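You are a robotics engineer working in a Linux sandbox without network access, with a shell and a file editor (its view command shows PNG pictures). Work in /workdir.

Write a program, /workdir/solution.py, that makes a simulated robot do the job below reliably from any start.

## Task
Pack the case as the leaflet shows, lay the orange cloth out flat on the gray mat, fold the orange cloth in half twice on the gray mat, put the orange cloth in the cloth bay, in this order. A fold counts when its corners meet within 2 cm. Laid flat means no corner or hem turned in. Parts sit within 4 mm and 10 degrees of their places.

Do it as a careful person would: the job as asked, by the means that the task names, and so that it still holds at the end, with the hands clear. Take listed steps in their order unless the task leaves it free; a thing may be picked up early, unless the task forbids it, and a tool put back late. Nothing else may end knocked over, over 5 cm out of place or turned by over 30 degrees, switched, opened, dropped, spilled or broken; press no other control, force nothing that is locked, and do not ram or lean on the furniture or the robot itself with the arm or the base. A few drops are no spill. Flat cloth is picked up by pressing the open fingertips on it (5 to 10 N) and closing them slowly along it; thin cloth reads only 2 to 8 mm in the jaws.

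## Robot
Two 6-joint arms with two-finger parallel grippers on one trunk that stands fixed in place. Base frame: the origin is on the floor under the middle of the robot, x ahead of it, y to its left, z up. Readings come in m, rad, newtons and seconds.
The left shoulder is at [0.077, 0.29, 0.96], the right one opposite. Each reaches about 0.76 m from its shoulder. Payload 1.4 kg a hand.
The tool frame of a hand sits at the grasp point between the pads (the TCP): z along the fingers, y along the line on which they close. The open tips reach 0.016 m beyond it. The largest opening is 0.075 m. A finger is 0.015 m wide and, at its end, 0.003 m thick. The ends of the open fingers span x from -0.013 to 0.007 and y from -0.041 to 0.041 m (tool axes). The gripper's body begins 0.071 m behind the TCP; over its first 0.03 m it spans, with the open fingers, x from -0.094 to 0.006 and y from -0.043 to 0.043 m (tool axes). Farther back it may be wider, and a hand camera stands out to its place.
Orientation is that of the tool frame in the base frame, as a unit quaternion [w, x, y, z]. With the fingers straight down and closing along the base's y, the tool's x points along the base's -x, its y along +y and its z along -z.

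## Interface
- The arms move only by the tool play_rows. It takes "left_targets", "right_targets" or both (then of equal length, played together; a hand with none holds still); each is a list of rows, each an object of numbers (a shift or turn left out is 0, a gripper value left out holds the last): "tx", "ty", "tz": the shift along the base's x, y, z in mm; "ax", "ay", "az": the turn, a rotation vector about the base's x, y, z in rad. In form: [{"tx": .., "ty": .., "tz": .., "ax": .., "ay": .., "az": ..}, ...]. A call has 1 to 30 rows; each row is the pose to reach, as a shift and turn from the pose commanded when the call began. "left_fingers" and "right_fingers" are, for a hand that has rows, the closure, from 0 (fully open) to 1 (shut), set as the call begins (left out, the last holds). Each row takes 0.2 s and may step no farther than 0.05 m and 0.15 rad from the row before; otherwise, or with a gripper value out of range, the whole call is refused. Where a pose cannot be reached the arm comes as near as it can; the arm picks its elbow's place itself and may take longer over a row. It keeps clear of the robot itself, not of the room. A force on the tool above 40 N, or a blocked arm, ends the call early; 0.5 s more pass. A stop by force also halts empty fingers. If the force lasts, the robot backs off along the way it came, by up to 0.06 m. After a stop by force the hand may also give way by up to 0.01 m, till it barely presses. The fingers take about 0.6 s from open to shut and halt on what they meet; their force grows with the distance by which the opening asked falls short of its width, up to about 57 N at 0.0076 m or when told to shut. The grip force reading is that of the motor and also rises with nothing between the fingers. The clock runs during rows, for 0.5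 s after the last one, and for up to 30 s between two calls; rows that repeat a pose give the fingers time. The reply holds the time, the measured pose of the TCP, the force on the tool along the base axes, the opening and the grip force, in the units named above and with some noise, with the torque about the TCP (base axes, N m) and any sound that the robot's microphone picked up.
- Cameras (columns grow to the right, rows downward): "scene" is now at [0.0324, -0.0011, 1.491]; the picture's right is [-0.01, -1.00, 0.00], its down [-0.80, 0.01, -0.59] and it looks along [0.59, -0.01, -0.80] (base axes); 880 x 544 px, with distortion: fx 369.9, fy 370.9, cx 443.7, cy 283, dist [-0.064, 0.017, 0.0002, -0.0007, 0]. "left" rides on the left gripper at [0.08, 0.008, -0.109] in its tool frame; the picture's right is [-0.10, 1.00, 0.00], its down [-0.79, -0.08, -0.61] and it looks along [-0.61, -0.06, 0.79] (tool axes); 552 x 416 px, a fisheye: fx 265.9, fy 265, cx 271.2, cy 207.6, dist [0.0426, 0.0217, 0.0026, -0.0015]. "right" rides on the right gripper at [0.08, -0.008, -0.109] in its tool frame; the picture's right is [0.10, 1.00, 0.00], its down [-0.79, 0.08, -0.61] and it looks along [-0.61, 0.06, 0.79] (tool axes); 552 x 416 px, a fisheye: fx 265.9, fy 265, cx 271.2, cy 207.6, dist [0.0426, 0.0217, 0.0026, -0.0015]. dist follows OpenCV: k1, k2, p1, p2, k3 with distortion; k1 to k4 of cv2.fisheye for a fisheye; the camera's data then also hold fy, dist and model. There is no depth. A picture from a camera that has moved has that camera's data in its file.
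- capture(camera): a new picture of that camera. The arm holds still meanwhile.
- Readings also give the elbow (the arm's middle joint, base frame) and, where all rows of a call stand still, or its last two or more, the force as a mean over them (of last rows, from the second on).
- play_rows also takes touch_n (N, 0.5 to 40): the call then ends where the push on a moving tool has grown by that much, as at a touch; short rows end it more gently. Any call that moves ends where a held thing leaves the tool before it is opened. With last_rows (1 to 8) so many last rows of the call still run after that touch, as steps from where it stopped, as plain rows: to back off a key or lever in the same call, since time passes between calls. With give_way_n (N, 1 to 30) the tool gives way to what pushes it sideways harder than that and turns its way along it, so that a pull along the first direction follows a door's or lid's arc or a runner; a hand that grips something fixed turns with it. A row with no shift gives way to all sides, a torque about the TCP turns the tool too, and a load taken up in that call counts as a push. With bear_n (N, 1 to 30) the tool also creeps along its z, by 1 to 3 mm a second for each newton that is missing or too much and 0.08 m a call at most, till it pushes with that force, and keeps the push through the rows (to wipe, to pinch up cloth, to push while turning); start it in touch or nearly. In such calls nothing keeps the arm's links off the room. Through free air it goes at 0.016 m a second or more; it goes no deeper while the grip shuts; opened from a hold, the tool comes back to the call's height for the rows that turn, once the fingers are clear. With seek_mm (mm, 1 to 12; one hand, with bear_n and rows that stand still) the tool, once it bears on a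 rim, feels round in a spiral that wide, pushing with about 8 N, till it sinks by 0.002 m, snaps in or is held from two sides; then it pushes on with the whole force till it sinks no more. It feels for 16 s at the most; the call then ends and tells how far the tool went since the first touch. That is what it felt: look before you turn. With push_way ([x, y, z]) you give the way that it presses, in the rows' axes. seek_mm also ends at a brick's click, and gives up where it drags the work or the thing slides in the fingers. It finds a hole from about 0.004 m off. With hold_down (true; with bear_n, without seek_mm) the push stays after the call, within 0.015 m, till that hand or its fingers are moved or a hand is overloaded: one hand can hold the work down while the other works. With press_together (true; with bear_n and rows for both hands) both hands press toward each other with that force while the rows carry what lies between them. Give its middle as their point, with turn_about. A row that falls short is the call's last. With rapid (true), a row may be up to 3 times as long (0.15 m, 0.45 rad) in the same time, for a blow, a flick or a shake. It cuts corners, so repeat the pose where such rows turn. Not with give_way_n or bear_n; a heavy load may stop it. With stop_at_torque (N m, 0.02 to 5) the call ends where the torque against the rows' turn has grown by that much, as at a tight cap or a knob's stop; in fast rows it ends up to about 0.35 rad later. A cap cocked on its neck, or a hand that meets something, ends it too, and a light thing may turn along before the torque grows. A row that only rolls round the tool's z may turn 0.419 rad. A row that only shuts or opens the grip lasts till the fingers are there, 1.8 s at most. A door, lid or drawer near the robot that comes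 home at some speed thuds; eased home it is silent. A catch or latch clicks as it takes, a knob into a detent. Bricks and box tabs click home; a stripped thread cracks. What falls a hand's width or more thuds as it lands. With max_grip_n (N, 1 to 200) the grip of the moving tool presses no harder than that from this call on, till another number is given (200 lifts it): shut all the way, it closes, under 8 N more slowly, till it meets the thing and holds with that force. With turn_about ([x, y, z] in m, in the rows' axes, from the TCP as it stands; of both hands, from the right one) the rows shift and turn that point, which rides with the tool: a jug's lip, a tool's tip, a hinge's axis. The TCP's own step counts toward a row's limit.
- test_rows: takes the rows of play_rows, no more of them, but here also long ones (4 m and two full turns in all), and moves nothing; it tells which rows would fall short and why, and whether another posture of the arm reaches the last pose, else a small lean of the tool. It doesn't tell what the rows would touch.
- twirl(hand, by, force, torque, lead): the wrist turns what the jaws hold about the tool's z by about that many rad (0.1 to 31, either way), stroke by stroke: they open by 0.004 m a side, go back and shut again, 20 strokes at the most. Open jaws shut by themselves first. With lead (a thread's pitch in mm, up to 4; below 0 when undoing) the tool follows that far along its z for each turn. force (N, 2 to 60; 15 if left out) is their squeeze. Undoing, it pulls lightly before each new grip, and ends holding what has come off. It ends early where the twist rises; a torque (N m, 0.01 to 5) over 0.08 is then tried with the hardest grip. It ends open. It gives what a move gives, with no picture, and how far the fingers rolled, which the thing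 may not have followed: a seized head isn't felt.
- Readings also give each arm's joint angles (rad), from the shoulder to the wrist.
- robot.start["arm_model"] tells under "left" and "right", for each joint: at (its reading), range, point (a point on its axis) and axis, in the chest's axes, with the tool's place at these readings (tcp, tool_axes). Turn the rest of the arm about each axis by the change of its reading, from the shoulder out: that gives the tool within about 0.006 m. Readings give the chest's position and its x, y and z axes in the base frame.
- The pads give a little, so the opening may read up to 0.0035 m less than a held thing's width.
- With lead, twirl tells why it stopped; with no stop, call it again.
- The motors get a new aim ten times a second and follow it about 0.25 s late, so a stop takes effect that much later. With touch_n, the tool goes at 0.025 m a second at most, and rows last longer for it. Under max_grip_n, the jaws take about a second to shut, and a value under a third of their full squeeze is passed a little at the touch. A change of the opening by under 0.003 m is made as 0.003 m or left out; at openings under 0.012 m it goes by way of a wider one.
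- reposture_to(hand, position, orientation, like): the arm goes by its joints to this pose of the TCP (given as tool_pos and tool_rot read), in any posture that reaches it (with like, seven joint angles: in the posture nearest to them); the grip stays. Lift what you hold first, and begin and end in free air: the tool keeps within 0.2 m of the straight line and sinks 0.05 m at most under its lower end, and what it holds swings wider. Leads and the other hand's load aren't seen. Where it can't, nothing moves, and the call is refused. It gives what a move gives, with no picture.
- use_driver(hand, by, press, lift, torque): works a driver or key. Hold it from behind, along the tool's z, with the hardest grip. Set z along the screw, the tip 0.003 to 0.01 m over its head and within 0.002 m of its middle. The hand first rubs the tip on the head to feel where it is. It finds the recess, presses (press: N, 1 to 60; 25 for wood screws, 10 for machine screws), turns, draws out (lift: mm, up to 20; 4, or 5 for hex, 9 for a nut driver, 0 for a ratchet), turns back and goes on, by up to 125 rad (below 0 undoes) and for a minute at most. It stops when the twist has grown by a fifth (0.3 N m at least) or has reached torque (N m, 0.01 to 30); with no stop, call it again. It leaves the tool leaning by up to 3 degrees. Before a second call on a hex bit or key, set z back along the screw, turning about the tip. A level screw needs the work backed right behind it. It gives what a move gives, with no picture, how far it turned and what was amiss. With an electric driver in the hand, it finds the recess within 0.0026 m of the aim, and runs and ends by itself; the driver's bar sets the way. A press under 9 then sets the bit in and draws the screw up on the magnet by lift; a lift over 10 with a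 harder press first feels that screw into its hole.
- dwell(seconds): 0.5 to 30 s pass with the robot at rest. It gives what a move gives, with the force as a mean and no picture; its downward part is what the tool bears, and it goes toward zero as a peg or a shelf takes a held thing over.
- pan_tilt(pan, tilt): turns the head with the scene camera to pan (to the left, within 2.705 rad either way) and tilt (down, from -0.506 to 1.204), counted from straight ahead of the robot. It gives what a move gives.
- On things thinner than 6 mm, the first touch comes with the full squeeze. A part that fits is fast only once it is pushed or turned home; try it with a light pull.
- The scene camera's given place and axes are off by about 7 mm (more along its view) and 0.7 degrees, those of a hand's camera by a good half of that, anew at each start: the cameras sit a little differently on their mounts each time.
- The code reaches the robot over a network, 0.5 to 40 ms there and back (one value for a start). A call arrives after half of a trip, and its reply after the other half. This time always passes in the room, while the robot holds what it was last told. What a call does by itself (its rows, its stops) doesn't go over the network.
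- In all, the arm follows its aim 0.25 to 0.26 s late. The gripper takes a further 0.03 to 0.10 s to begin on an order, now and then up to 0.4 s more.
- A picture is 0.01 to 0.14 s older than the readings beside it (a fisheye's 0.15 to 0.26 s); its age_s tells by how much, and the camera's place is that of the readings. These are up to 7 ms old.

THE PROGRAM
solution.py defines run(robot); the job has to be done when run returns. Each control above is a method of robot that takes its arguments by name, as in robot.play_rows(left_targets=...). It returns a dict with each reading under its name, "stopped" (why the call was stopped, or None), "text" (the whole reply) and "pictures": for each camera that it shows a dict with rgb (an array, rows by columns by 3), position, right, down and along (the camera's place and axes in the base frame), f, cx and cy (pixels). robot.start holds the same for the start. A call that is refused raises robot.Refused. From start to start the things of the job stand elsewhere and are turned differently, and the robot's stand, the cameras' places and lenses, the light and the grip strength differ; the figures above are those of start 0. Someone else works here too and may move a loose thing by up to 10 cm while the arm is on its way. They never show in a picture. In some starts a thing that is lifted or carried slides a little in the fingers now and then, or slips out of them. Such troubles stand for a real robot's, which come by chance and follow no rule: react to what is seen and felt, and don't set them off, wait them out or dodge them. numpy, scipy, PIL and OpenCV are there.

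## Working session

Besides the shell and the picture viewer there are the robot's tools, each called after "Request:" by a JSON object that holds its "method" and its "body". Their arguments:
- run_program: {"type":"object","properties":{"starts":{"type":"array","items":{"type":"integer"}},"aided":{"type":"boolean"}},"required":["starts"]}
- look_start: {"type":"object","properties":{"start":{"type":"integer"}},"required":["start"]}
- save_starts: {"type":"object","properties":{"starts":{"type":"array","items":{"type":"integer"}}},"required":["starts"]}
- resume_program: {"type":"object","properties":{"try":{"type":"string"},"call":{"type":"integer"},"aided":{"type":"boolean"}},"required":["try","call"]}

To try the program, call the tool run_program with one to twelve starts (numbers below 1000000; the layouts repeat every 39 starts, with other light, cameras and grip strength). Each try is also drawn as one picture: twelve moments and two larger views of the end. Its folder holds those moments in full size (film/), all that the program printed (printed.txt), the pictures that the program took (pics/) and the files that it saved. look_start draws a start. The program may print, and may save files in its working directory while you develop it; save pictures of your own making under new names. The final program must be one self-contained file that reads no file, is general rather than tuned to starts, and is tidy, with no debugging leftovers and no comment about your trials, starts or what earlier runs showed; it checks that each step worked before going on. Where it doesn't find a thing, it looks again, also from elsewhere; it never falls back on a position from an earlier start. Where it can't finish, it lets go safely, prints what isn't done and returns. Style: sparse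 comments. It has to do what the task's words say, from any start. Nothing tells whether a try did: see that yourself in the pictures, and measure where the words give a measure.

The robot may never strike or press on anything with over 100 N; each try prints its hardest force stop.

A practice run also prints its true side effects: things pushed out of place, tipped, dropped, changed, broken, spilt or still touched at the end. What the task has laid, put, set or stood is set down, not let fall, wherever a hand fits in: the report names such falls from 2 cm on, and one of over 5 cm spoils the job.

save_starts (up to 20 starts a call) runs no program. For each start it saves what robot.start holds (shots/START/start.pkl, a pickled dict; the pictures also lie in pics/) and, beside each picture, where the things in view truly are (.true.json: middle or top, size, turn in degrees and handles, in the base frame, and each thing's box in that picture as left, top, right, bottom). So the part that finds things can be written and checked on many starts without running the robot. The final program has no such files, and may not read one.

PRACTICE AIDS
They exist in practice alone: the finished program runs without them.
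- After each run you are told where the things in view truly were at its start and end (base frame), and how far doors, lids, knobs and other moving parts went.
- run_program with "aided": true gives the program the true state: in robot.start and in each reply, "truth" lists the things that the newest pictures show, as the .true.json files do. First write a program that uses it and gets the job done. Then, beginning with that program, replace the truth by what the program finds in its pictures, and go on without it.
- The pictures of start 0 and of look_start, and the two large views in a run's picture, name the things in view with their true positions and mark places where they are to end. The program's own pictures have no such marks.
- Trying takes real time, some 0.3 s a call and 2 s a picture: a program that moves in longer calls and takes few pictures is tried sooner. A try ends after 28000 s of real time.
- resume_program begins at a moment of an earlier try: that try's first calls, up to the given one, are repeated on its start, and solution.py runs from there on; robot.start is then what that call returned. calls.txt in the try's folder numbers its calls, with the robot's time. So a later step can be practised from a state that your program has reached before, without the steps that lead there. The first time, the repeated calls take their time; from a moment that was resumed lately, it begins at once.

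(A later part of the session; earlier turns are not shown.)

```bash
cd /workdir && wc -l src/*.py && cat src/a_geom.py
```

```text
  210 src/a_geom.py
  268 src/b_edges.py
  416 src/c_arm.py
  131 src/d_parts.py
  168 src/e_find.py
  150 src/f_plan.py
  387 src/g_pack.py
 1730 total
"""Packs the tape care case, then spreads, folds and stows the orange cloth."""
import itertools

import cv2
import numpy as np
from scipy import ndimage, optimize
from scipy.spatial.transform import Rotation

UP = np.array([0.0, 0.0, 1.0])
DOWN = np.diag([-1.0, 1.0, -1.0])
HANDS = ("left", "right")


def vec(*values):
    return np.array(values, float)


def unit(v):
    v = np.asarray(v, float)
    return v / (np.linalg.norm(v, axis=-1, keepdims=True) + 1e-12)


def norm(v):
    return float(np.linalg.norm(v))


def rot(rotvec):
    return cv2.Rodrigues(np.asarray(rotvec, float))[0]


def rotvec(matrix):
    return Rotation.from_matrix(matrix).as_rotvec()


def rot_z(angle):
    return rot([0.0, 0.0, angle])


def wrap(angle, period=2 * np.pi):
    return (angle + period / 2) % period - period / 2


def pose(position, matrix=None):
    T = np.eye(4)
    T[:3, 3] = position
    if matrix is not None:
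        T[:3, :3] = matrix
    return T


def inverse(T):
    return pose(-T[:3, :3].T @ T[:3, 3], T[:3, :3].T)


def apply(T, points):
    return np.asarray(points, float) @ T[:3, :3].T + T[:3, 3]


def shifted(T, shift):
    return pose(T[:3, 3] + shift, T[:3, :3])


def nudged(T, step):
    """T shifted by step[:3] and turned by step[3:], both in the base's axes."""
    return pose(T[:3, 3] + step[:3], rot(step[3:]) @ T[:3, :3])


def gap(A, B):
    """The step that nudges pose A onto pose B."""
    return np.r_[B[:3, 3] - A[:3, 3], rotvec(B[:3, :3] @ A[:3, :3].T)]


def facing_down(yaw=0.0, lean=0.0):
    """Tool axes; a positive lean swings the fingertips away from the hand camera's side."""
    return rot_z(yaw) @ rot([0.0, -lean, 0.0]) @ DOWN


class View:
    """One picture with its lens and the pose of its camera."""

    def __init__(self, picture):
        self.rgb = np.ascontiguousarray(picture["rgb"], np.uint8)
        self.height, self.width = self.rgb.shape[:2]
        self.focal = vec(picture["f"], picture.get("fy", picture["f"]))
        self.centre = vec(picture["cx"], picture["cy"])
        self.dist = np.r_[np.asarray(picture.get("dist", []), float), np.zeros(5)]
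        self.fisheye = picture.get("model") == "fisheye"
        u, _, vt = np.linalg.svd(np.array([picture[k] for k in ("right", "down", "along")], float).T)
        self.told = pose(picture["position"], u @ vt)
        self.T = self.told.copy()
        self.blind = np.zeros((self.height, self.width), bool)
        if self.fisheye:
            rows, columns = np.ogrid[:self.height, :self.width]
            self.blind = np.hypot(columns - self.centre[0], rows - self.centre[1]) > 1.13 * self.focal[0]
        self._tones, self.shades = {}, None

    @property
    def eye(self):
        return self.T[:3, 3]

    def _distort(self, xy):
        k1, k2, p1, p2, k3 = self.dist[:5]
        x, y = xy[..., 0], xy[..., 1]
        r2 = np.minimum(x * x + y * y, 4.0)
        gain = 1 + r2 * (k1 + r2 * (k2 + r2 * k3))
        return np.stack([x * gain + 2 * p1 * x * y + p2 * (r2 + 2 * x * x),
                         y * gain + 2 * p2 * x * y + p1 * (r2 + 2 * y * y)], -1)

    def _bend(self, angle):
        k, a2 = self.dist, angle * angle
        return 1 + a2 * (k[0] + a2 * (k[1] + a2 * (k[2] + a2 * k[3])))

    def project(self, points, T=None):
        T = self.T if T is None else T
        p = (np.asarray(points, float) - T[:3, 3]) @ T[:3, :3]
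        if self.fisheye:
            r = np.hypot(p[..., 0], p[..., 1]) + 1e-12
            angle = np.minimum(np.arctan2(r, p[..., 2]), 1.7)
            xy = p[..., :2] * (angle * self._bend(angle) / r)[..., None]
        else:
            xy = self._distort(p[..., :2] / np.maximum(p[..., 2:], 1e-3))
        return xy * self.focal + self.centre

    def rays(self, pixels):
        seen = (np.asarray(pixels, float) - self.centre) / self.focal
        if self.fisheye:
            r = np.linalg.norm(seen, axis=-1) + 1e-12
            angle = r.copy()
            for _ in range(8):
                angle = r / self._bend(angle)
            d = np.concatenate([seen * (np.sin(angle) / r)[..., None], np.cos(angle)[..., None]], -1)
        else:
            xy = seen.copy()
            for _ in range(10):
                xy += seen - self._distort(xy)
            d = unit(np.concatenate([xy, np.ones_like(xy[..., :1])], -1))
        return d @ self.T[:3, :3].T

    def on_plane(self, pixels, z):
        d = self.rays(pixels)
        return self.eye + d * ((z - self.eye[2]) / np.minimum(d[..., 2], -1e-6))[..., None]

    def tones(self, blur):
        """Brightness and the red and green shares of it."""
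        if blur not in self._tones:
            smooth = cv2.GaussianBlur(self.rgb.astype(np.float32), (0, 0), blur) + 8
            total = smooth.sum(2)
            self._tones[blur] = np.dstack([total / 3, smooth[..., 0] / total, smooth[..., 1] / total])
        return self._tones[blur]

    def cover(self, points, margin=4):
        """Marks what lies behind the convex body with these corners as not seen."""
        mask = np.zeros(self.blind.shape, np.uint8)
        hull = cv2.convexHull(np.clip(self.project(points), -2000, 3000).astype(np.int32))
        cv2.fillConvexPoly(mask, hull, 1)
        cv2.polylines(mask, [hull], True, 1, 2 * margin + 1)
        self.blind = self.blind | (mask > 0)

    def sees(self, pixels, margin=3):
        u, v = pixels[..., 0], pixels[..., 1]
        inside = (u >= margin) & (u < self.width - margin) & (v >= margin) & (v < self.height - margin)
        rows = np.clip(np.round(v), 0, self.height - 1).astype(int)
        columns = np.clip(np.round(u), 0, self.width - 1).astype(int)
        return inside & ~self.blind[rows, columns]


def sample(image, pixels):
    """Bilinear values of a float32 image at pixels of any shape."""
    flat = np.asarray(pixels, np.float32).reshape(-1, 2)
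    padded = np.zeros(((len(flat) // 1024 + 1) * 1024, 2), np.float32)
    padded[:len(flat)] = flat
    out = cv2.remap(image, padded.reshape(-1, 1024, 2), None, cv2.INTER_LINEAR, borderMode=cv2.BORDER_REPLICATE)
    return out.reshape((-1,) + image.shape[2:])[:len(flat)].reshape(np.shape(pixels)[:-1] + image.shape[2:])


class Chain:
    """Kinematics of one arm, from the model that the robot gives."""

    def __init__(self, model, chest):
        self.used = [i for i, axis in enumerate(model["axis"]) if norm(axis) > 0.5]
        self.home = np.array(model["at"])[self.used]
        self.limits = np.array(model["range"])[self.used]
        self.points = apply(chest, np.array(model["point"])[self.used])
        self.axes = unit(np.array(model["axis"])[self.used]) @ chest[:3, :3].T
        u, _, vt = np.linalg.svd(np.array(model["tool_axes"]).T)
        self.tool = chest @ pose(model["tcp"], u @ vt)

    def forward(self, q):
        """The tool's pose, its Jacobian and a point on each joint's axis."""
        T = np.eye(4)
        points, axes = np.zeros((6, 3)), np.zeros((6, 3))
        for i in range(6):
            points[i], axes[i] = T[:3, :3] @ self.points[i] + T[:3, 3], T[:3, :3] @ self.axes[i]
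            R = rot(self.axes[i] * (q[i] - self.home[i]))
            T = T @ pose(self.points[i] - R @ self.points[i], R)
        T = T @ self.tool
        return T, np.vstack([np.cross(axes, T[:3, 3] - points).T, axes.T]), points

    def solve(self, T, q=None):
        """Joint angles for a tool pose and how far they stay inside their ranges (negative: out of reach)."""
        q = np.array(self.home if q is None else q)
        for _ in range(40):
            now, J, _ = self.forward(q)
            miss = gap(now, T)
            if norm(miss) < 2e-4:
                return q, float(np.min(np.minimum(q - self.limits[:, 0], self.limits[:, 1] - q)))
            step = J.T @ np.linalg.solve(J @ J.T + 1e-5 * np.eye(6), miss)
            q = np.clip(q + step * min(1.0, 0.5 / (np.abs(step).max() + 1e-9)),
                        self.limits[:, 0] - 0.3, self.limits[:, 1] + 0.3)
        return q, -1.0
```

```bash
cd /workdir && cat src/c_arm.py && cat devtail.py && cat mk.sh
```

```text
OPEN, TIP = 0.075, 0.016
# A finger's outline: (tool x, distance outward from its inner face, tool z).
FINGER_BACK = np.array([[0.0053, 0.0028, 0.0154], [0.0054, 0.0076, -0.0116], [0.0059, 0.0231, -0.0504]])
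FINGER_FACE = np.array([[0.0043, 0.0004, 0.0165], [-0.0078, -0.0002, 0.0135], [-0.0466, 0.0019, -0.0303]])
FINGER_ROOT = np.array([[0.006, 0.025, -0.066], [0.006, 0.0, -0.066], [-0.075, 0.0, -0.066], [-0.075, 0.025, -0.066]])
CAMERA_AT = {"left": vec(0.080, 0.008, -0.1096), "right": vec(0.080, -0.008, -0.1096)}


def on_finger(points, side, width):
    return points * (1, side, 1) + (0, side * width / 2, 0)


def finger_edges(width):
    edges = []
    for side in (-1, 1):
        back, face = on_finger(FINGER_BACK, side, width), on_finger(FINGER_FACE, side, width)
        edges += [line_edge(back[k], back[k + 1], (0, side, 0), ANY, count) for k, count in enumerate((10, 22))]
        edges += [line_edge(face[k], face[k + 1], (0, -side, 0), ANY, count) for k, count in enumerate((4, 20))]
        edges.append(np.tile(np.r_[(back[0] + face[0]) / 2, 0, 1, 0, UP, ANY, 0], (3, 1)))
    return np.vstack(edges)


def twist_rates(point, origin, axes=np.eye(3)):
    """How a pose at the point moves with shifts along, and turns about, the axes through the origin."""
    return np.block([[axes, np.cross(axes.T, point - origin).T], [np.zeros((3, 3)), axes]])


class Arm:
    """One arm: its readings, its commanded pose and a learnt map from readings to the tool's true pose."""

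    # Spreads of the joints' zeros, sag and play; the base, the links and the tool; a passing local error.
    DOUBT = np.r_[[0.05] * 6, [0.03] * 6, [0.002] * 6, [0.015] * 6,
                  ([0.002] * 3 + [0.004] * 3) * 4, [0.002] * 3, [0.008] * 3, [0.0005] * 3, [0.002] * 3]

    def __init__(self, name, start):
        self.name = name
        self.side = 1 if name == "left" else -1
        self.chain = Chain(start["arm_model"][name], pose(start["chest position"], np.array(start["chest axes"]).T))
        self.base = self.chain.points[0]
        self.q, self.heading = self.chain.home, np.zeros(6)
        self.lag = vec(0.005, 0.010, 0.009, 0.007, 0.005, 0.008)
        self.forget()
        self.take(start)
        self.command, self.aimed, self.way = self.chain.tool.copy(), self.q, np.zeros(6)
        self.told_mount = inverse(self.command) @ View(start["pictures"][name]).told
        self.mount = pose(CAMERA_AT[name], self.told_mount[:3, :3])

    def forget(self):
        self.errors, self.cov = np.zeros(len(self.DOUBT)), np.diag(self.DOUBT ** 2)

    def recall(self, view):
        """Takes up the readings at which a picture was made."""
        self.set_reading(self.chain.forward(view.q)[0], view.q)
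        self.heading, self.width = view.heading, view.opening

    def take(self, reply):
        """Takes in the readings of a reply."""
        w, x, y, z = reply[self.name + "_tool_rot"]
        self.width = reply[self.name + "_gripper_width"]
        self.squeeze = reply[self.name + "_gripper_force"]
        self.force = np.array(reply.get(self.name + "_mean force", reply[self.name + "_contact_force"]), float)
        joints = np.array(reply[self.name + "_joint angles"])[self.chain.used]
        self.set_reading(pose(reply[self.name + "_tool_pos"], Rotation.from_quat([x, y, z, w]).as_matrix()), joints)

    def set_reading(self, T, near):
        q = self.chain.solve(T, near)[0]
        keep = np.exp(-norm(q - self.q) / 0.6)
        self.errors[-6:] *= keep
        self.cov[-6:] *= keep
        self.cov[:, -6:] *= keep
        self.cov[-6:, -6:] += np.diag(self.DOUBT[-6:] ** 2) * (1 - keep ** 2)
        self.heading = np.clip(self.heading + (q - self.q) / 0.01, -1, 1)
        self.q, self.read = q, T

    def rest_at(self, command):
        """Goes on from where the arm stands, after a move that did not end where it was aimed."""
        self.command, self.aimed = command, self.q
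        self.way = np.clip((self.chain.solve(command, self.q)[0] - self.q) / self.lag, -1, 1)

    def _model(self, q, heading):
        """The true tool pose at these readings, its Jacobian and its rates by the learnt errors."""
        T, J, points = self.chain.forward(q)
        masses = np.array([points[2], points[3], apply(T, (-0.035, 0, -0.09))])
        share = np.array([[0, 0, 0], [0.8, 0.8, 1], [0, 0.8, 1], [0, 0, 1], [0, 0, 1], [0, 0, 1]])
        lever = np.sum(share[..., None] * (masses - points[:, None]), 1)
        load = np.sum(J[3:].T * np.cross(lever, -UP), 1) / 0.3 - (0, 2, 1.6, 0, 0, 0)
        e = self.errors
        T, J, points = self.chain.forward(q + e[:6] + e[6:12] * load + e[12:18] * heading)
        at = T[:3, 3]
        rates = [J, J * load, J * heading, twist_rates(at, self.base)]
        for i in range(1, 5):
            axis, link = J[3:, i], unit(np.cross(J[3:, i], np.cross(points[i + 1] - points[i], J[3:, i])))
            rates.append(twist_rates(at, points[i], np.c_[axis, link, np.cross(axis, link)]))
        rates = np.hstack(rates + [twist_rates(at, at, T[:3, :3]), np.eye(6)])
        return nudged(T, rates[:, 18:] @ e[18:]), J, rates

    def true_at(self, q):
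        return self._model(q, self.heading)[0]

    @property
    def T(self):
        return self.true_at(self.q)

    @property
    def at(self):
        return self.T[:3, 3]

    def doubt(self):
        rates = self._model(self.q, self.heading)[2]
        return rates @ self.cov @ rates.T

    def learn(self, T, information):
        """Takes in a measured true pose of the tool."""
        noise = np.linalg.inv(information + np.eye(6)) + spread(0.0002, 0.0008)
        before = self.errors.copy()
        for _ in range(3):
            guess, _, rates = self._model(self.q, self.heading)
            gain = self.cov @ rates.T @ np.linalg.inv(rates @ self.cov @ rates.T + noise)
            self.errors = before + gain @ (gap(guess, T) + rates @ (self.errors - before))
        self.cov = self.cov - gain @ rates @ self.cov
        self.cov = (self.cov + self.cov.T) / 2

    def joints_for(self, T, near=None):
        """The readings at which the tool truly has this pose, and their margin to the joints' ends."""
        if near is None:
            near = self.guess(T)
        aim, margin = self.chain.forward(near)[0], -1.0
        for _ in range(4):
            miss = gap(self.true_at(near), T)
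            aim = nudged(aim, miss)
            near, margin = self.chain.solve(aim, near)
            if norm(miss) < 0.004 or margin <= -1:
                break
        return near, margin

    def guess(self, T):
        """Joint angles from which the solver finds the elbow-up posture."""
        way = T[:2, 3] - 0.13 * T[:2, 2] - 0.044 * T[:2, 0] - self.base[:2]
        home = self.chain.points[4][:2] - self.base[:2]
        turn = wrap(np.arctan2(way[1], way[0]) - np.arctan2(home[1], home[0]))
        q = np.r_[self.chain.home[0] + turn * self.chain.axes[0][2], 0.4, 1.6, 1.0, np.pi / 2, 0.0]
        now, J, _ = self.chain.forward(q)
        own = now[:3, :3].T @ T[:3, :3]
        q[5] = np.arctan2(own[1, 0] - own[0, 1], own[0, 0] + own[1, 1]) * np.sign(J[3:, 5] @ now[:3, 2])
        return q

    def ease(self, T):
        """How far the joints stay from their ends and the elbow from straight at this pose; negative: out of reach."""
        q, margin = self.joints_for(T)
        shoulder, elbow, wrist = self.chain.forward(q)[2][1:4]
        return min(margin - 0.06, np.arccos(unit(elbow - shoulder) @ unit(wrist - elbow)) - 0.4)

    def hide_fingers(self, view):
        T, width = view.T @ inverse(self.mount), view.opening
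        for side in (-1, 1):
            view.cover(apply(T, on_finger(np.vstack([FINGER_BACK[:2], FINGER_FACE]), side, width)), 2)
            view.cover(apply(T, on_finger(np.vstack([FINGER_BACK[1:], FINGER_FACE[2:], FINGER_ROOT]), side, width)))
        rail = np.array([(0.008, y, -0.064) for y in np.linspace(-0.065, 0.065, 5)]
                        + [(0.008, y, -0.16) for y in (-0.06, 0.0, 0.06)])
        view.cover(apply(T, rail))

    def fit_mount(self, views):
        """Finds where the camera sits from the fingers' outline in its pictures."""
        T, cov = pose(self.mount[:3, 3]), spread(0.004, 0.005)
        for view in views:
            view.T = self.mount

        def edges_of(moved, view):
            return placed(finger_edges(view.opening), moved @ inverse(T))

        fit = Fit(views, edges_of, search_pose(views, edges_of, T, cov), cov, (4, 3, 2, 2), T)
        if fit.share > 0.4:
            self.mount = T @ inverse(fit.T) @ self.mount
        return fit.share > 0.4


class Unfinished(Exception):
    """A step that could not be done."""


class Rig:
    """The robot, moved and seen in the frame of the workplace."""

    ROW_KEYS = ("tx", "ty", "tz", "ax", "ay", "az")

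    def __init__(self, robot):
        self.robot = robot
        self.arms = {name: Arm(name, robot.start) for name in HANDS}
        self.left, self.right = self.arms["left"], self.arms["right"]
        self.site, self.reply, self.scene_fix = None, robot.start, np.eye(4)

    def _take(self, reply):
        self.reply = reply
        for arm in self.arms.values():
            arm.take(reply)
        return reply

    def _rows(self, arm, poses):
        return [dict(zip(self.ROW_KEYS, map(float, gap(arm.command, T) * (1e3, 1e3, 1e3, 1, 1, 1)))) for T in poses]

    @staticmethod
    def _commands(arm, path):
        """Poses to command for a path of joint angles, each joint led by what its friction holds it back."""
        poses, last, way = [], arm.command, arm.way
        for before, q in zip([arm.aimed] + path, path):
            way = np.clip(way + (q - before) / 0.0015, -1, 1)
            T = arm.chain.forward(q + arm.lag * way)[0]
            step = gap(last, T)
            last = nudged(last, step / max(1.0, norm(step[:3]) / 0.049, norm(step[3:]) / 0.148))
            poses.append(last)
        return poses, way

    def play(self, paths, opening=None, free=True, **options):
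        """Plays paths of joint angles, {arm: [q, ...]}; returns why it stopped, or None."""
        count = max(len(path) for path in paths.values())
        for first in range(0, count, 30):
            call, plans = dict(options), {}
            for arm, path in paths.items():
                path = (list(path) + [path[-1]] * count)[first:min(first + 30, count)]
                plans[arm] = (arm.command, path[-1], *self._commands(arm, path))
                call[arm.name + "_targets"] = self._rows(arm, plans[arm][2])
                width = opening.get(arm) if isinstance(opening, dict) else opening
                if width is not None:
                    call[arm.name + "_fingers"] = float(np.clip(1 - width / OPEN, 0, 1))
            stopped = self._take(self.robot.play_rows(**call))["stopped"]
            for arm, (began, goal, poses, way) in plans.items():
                if stopped:
                    arm.rest_at(arm.read if "measured" in stopped else self._command_at_stop(arm, [began] + poses))
                else:
                    arm.command, arm.aimed, arm.way = poses[-1], goal, way
                    if free:
                        self._trim(arm, goal)
            if stopped:
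                return stopped
        return None

    @staticmethod
    def _command_at_stop(arm, poses):
        line = np.array([T[:3, 3] for T in poses])
        nearest = poses[int(np.argmin(np.linalg.norm(line - arm.read[:3, 3], axis=1)))]
        way = unit(line[-1] - line[0])
        return shifted(nearest, way * (way @ (arm.read[:3, 3] - nearest[:3, 3])))

    @staticmethod
    def _trim(arm, goal):
        """Puts a part of the last miss down to a commanded pose that is not where it was thought to be."""
        miss = gap(arm.chain.forward(goal)[0], arm.read)
        arm.command = nudged(arm.command, miss * (0.8 if norm(miss[:3]) > 0.006 else 0.25))

    def line(self, arm, poses, step=0.03, start=None):
        """Joint angles along straight lines through the poses, a step (or 3.5 times that in rad) apart."""
        path, q = [], arm.aimed if start is None else start
        now = arm.true_at(q)
        for T in poses:
            way = gap(now, T)
            count = int(np.ceil(max(norm(way[:3]) / step, norm(way[3:]) / min(3.5 * step + 0.02, 0.12), 1e-6)))
            for k in range(count):
                q, margin = arm.joints_for(nudged(now, way * (k + 1) / count), q)
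                if margin < -0.03:
                    raise Unfinished("a pose is out of the %s arm's reach" % arm.name)
                path.append(q)
            now = T
        return path

    def swing(self, arm, T, step=0.04, start=None):
        """Joint angles along an easy arc to the pose."""
        q = arm.aimed if start is None else start
        goal, margin = arm.joints_for(T)
        if margin < -0.03:
            raise Unfinished("a pose is out of the %s arm's reach" % arm.name)
        marks = [arm.chain.forward(q + (goal - q) * s)[0] for s in np.linspace(0, 1, 7)]
        ways = np.array([gap(a, b) for a, b in zip(marks, marks[1:])])
        cost = np.maximum(np.linalg.norm(ways[:, :3], axis=1) / step, np.linalg.norm(ways[:, 3:], axis=1) / (3 * step))
        count = int(np.ceil(6 * cost.max() + 1e-6))
        return [q + (goal - q) * s for s in np.r_[np.arange(1, count), count - 0.3, count] / count]

    def move(self, arm, poses, step=0.03, opening=None, rest=0, **options):
        path = self.line(arm, poses, step)
        return self.play({arm: path + path[-1:] * rest}, opening, **options)

    def go(self, goals, opening=None, step=0.04):
        return self.play({arm: (path := self.swing(arm, T, step)) + path[-1:] for arm, T in goals.items()}, opening)

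    def hold(self, arms, opening=None, rows=1, **options):
        """Stands still, so that the fingers can act."""
        call = dict(options)
        for arm in arms:
            call[arm.name + "_targets"] = [{"tx": 0.0}] * rows
            if opening is not None:
                call[arm.name + "_fingers"] = float(np.clip(1 - opening / OPEN, 0, 1))
        return self._take(self.robot.play_rows(**call))

    def line_up(self, arm, T, tolerance, tries=4):
        """Comes down onto a pose by the same short way each time, aiming off by what it missed the time before."""
        aim, aside = T, 0.002 * unit(np.cross(UP, T[:3, 3] - arm.base))
        for _ in range(tries):
            top = shifted(aim, aside + 0.007 * UP)
            stopped = self.move(arm, [top, top, shifted(aim, 0.004 * UP), aim], 0.02, rest=1, free=False)
            miss = gap(arm.T, T)
            log('   line up', miss * 1000)  # DEV
            if stopped or norm(miss[:3] * (1, 1, 0.4)) < tolerance:
                break
            aim = nudged(aim, miss * (0.85 if norm(miss[:3]) > 0.0025 else 0.4))
        return stopped

    def reachable(self, arm, path):
        """Whether the robot itself finds these joint angles in reach and clear of its own body."""
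        picks = [path[i] for i in np.unique(np.linspace(0, len(path) - 1, 30).astype(int))]
        rows = self._rows(arm, [arm.chain.forward(q)[0] for q in picks])
        try:
            return "short" not in self.robot.test_rows(**{arm.name + "_targets": rows})["text"]
        except self.robot.Refused:
            return False

    def snapshot(self, arm):
        view = View(self.robot.capture(camera=arm.name)["pictures"][arm.name])
        arm.set_reading(view.told @ inverse(arm.told_mount), arm.q)
        view.q, view.heading, view.opening = arm.q, arm.heading, arm.width
        return view

    def look(self, arm, covers=(), pressing=False):
        """A picture from the arm's camera. The fixtures in it refine what is known of the arm, unless a load bends it."""
        return self.register(arm, self.snapshot(arm), covers, pressing)

    def register(self, arm, view, covers=(), pressing=False):
        view.T = arm.T @ arm.mount
        arm.hide_fingers(view)
        open_view = view.blind
        for body in covers:
            view.cover(body)
        cov = 2 * arm.doubt() + (spread(0.003, 0.012) if pressing else spread(0.0007, 0.003))
        vague = np.sqrt(np.trace(cov[3:, 3:])) > 0.014
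        fit = self.site.locate(view, arm.at, cov, search=vague)
        if not fit.good and not vague:
            fit = self.site.locate(view, arm.at, 9 * cov, search=True)
        if fit.good and not pressing:
            arm.learn(view.T @ inverse(arm.mount), fit.information / 2)
            view.T = arm.T @ arm.mount
        view.tool, view.blind, view.located = view.T @ inverse(arm.mount), open_view, fit.good
        return view

    def scene(self):
        view = View(self.robot.capture(camera="scene")["pictures"]["scene"])
        view.T = view.told @ self.scene_fix
        if self.site is None:
            self.site = Site(view)
        else:
            self.site.locate(view, apply(self.site.poses["case"], TABLE_Z * UP), spread(0.003, 0.004))
        self.scene_fix = inverse(view.told) @ view.T
        return view

    def face(self, point):
        """Turns the head to a point."""
        way = point - View(self.robot.start["pictures"]["scene"]).eye
        tilt = np.arctan2(-way[2], np.hypot(way[0], way[1]))
        self._take(self.robot.pan_tilt(pan=float(np.arctan2(way[1], way[0])), tilt=float(min(tilt, 1.2))))

    def park(self, arms, opening=None):
        """Swings the arms out to the sides, out of the scene camera's way."""
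        self.go({arm: pose(arm.base * (1, 1, 0) + (0.05, 0.27 * arm.side, 0.96), facing_down(1.4 * arm.side))
                 for arm in arms}, opening)

    def hover(self, arm, point, yaw=0.0, lean=0.0):
        """The most upright pose in reach at a point; yaw and lean count from the arm's own direction."""
        bearing = np.arctan2(*(point - arm.base)[1::-1])
        for extra in np.arange(0.0, 1.0, 0.1):
            T = pose(point, rot_z(bearing) @ rot([0, -lean - extra, 0]) @ facing_down(yaw))
            if arm.ease(T) > 0.06:
                break
        return T

    def calibrate(self):
        """Finds the fixtures, then learns each arm's errors from pictures of them. Returns all the views."""
        self.go({arm: shifted(arm.T, (0, 0, max(0.0, 0.97 - arm.at[2]))) for arm in self.arms.values()}, OPEN)
        self.park(self.arms.values())
        for point in ((0.36, -0.14), (0.4, 0.0), (0.33, -0.25), (0.3, -0.1)):
            self.face(vec(*point, TABLE_Z))
            self.site = None
            overview = self.scene()
            if self.site.found:
                break
        else:
            raise Unfinished("the case and the mat were not found")
        case, mat = self.site.poses["case"], self.site.poses["mat"]
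        tours = {
            self.right: [(case, (-0.03, -0.03, 0.93), 0.0, 0.075), (case, (-0.05, 0.02, 0.88), 0.9, 0.05),
                         (case, (0.06, -0.21, 0.95), 0.5, 0.075), (case, (-0.02, -0.25, 0.95), -0.9, 0.04),
                         (case, (-0.04, -0.26, 0.96), 1.2, 0.075)],
            self.left: [(mat, (-0.03, -0.17, 0.95), -0.5, 0.075), (mat, (-0.02, -0.1, 0.9), 0.3, 0.04),
                        (mat, (0.02, 0.0, 0.96), 0.0, 0.06), (mat, (-0.04, 0.1, 0.92), -1.0, 0.075)]}
        views = {}
        for arm, tour in tours.items():
            views[arm] = []
            for frame, point, yaw, opening in tour:
                self.go({arm: self.hover(arm, apply(frame, point), yaw)}, opening)
                views[arm].append(self.snapshot(arm))
            self.park([arm], OPEN)
        for arm in tours:
            if not arm.fit_mount(views[arm]):
                raise Unfinished("the %s hand's fingers were not made out" % arm.name)
        for final in (False, True):
            for arm in tours:
                arm.forget()
                for view in views[arm]:
                    arm.recall(view)
                    self.register(arm, view)
                arm.take(self.reply)
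            located = [overview] + [view for arm in tours for view in views[arm] if view.located]
            for _ in range(0 if final else 3):
                self.site.adjust(located)
        self.scene_fix = inverse(overview.told) @ overview.T
        if any(sum(view.located for view in views[arm]) < 2 for arm in tours):
            raise Unfinished("the hands' cameras did not find the case and the mat")
        return [overview] + views[self.right]

# ---- dev only ----
import pickle, time as _time, traceback, os
_LOG=open('log.txt','w')
_now=[0.0,0]
def log(*a):
    _LOG.write('[%d %.0fs] '%(_now[1],_now[0])+' '.join(np.array2string(x,precision=4,suppress_small=True,max_line_width=250) if isinstance(x,np.ndarray) else ('%.4f'%x if isinstance(x,float) else str(x)) for x in a)+'\n'); _LOG.flush()
class Tap:
    def __init__(s,robot):
        s.r=robot; s.start=robot.start; s.Refused=robot.Refused; s.rec=[]; s.truth=robot.start.get('truth'); s.hook=None
    def __getattr__(s,n):
        f=getattr(s.r,n)
        def g(**k):
            _now[1]+=1
            r=f(**k); _now[0]=r.get('time',_now[0])
            if r.get('truth'): s.truth=r['truth']
            if r.get('stopped'): log('  STOP',r['stopped'][:250])
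            s.rec.append((n,k,r)); return r
        return g
def checkpoint(name,rig,**extra):
    rb=rig.robot; rig.robot=None
    try: pickle.dump((_now[1],dict(site=rig.site.__dict__,fix=rig.scene_fix,arms={n:{k:v for k,v in a.__dict__.items() if k!='chain'} for n,a in rig.arms.items()},start=rb.start0 if 'start0' in rb.__dict__ else rb.start,extra=extra)),open('cp_%s.pkl'%name,'wb'))
    finally: rig.robot=rb
    log('checkpoint',name,'call',_now[1])
def restore(robot,path):
    n,d=pickle.load(open(path,'rb')); now=robot.start; robot.start=d['start']; robot.start0=d['start']; rig=Rig(robot); _now[1]=n
    rig.site=Site.__new__(Site); rig.site.__dict__.update(d['site']); rig.scene_fix=d['fix']
    for k,a in rig.arms.items():
        a.__dict__.update(d['arms'][k])
        if 'aimed' not in d['arms'][k]: a.rest_at(a.command)
    return rig,d['extra']
_V={}; _look=Rig.look; _scene=Rig.scene
def _keep(rig,v):
    _V[_now[1]]=pack_views([v])[0]; _V['site']=rig.site.__dict__; return v
Rig.look=lambda self,*a,**k:_keep(self,_look(self,*a,**k))
Rig.scene=lambda self,*a,**k:_keep(self,_scene(self,*a,**k))
def run(robot):
    robot=Tap(robot); t=_time.time()
    try: experiment(robot)
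    except Exception:
        log(traceback.format_exc()); print(traceback.format_exc()[-600:])
    finally:
        log('wall',_time.time()-t); pickle.dump((robot.start,robot.rec),open('rec.pkl','wb')); pickle.dump(_V,open('views.pkl','wb'))
def pack_views(views): return [{k:v for k,v in w.__dict__.items() if k not in ('_tones','shades')} for w in views]
def unpack_views(ds):
    out=[]
    for d in ds:
        v=View.__new__(View); v.__dict__.update(d); v._tones={}; v.shades=None; out.append(v)
    return out
#!/bin/bash
cat /workdir/src/[a-y]_*.py /workdir/devtail.py $1 > /workdir/solution.py; python3 -m py_compile /workdir/solution.py; date
```

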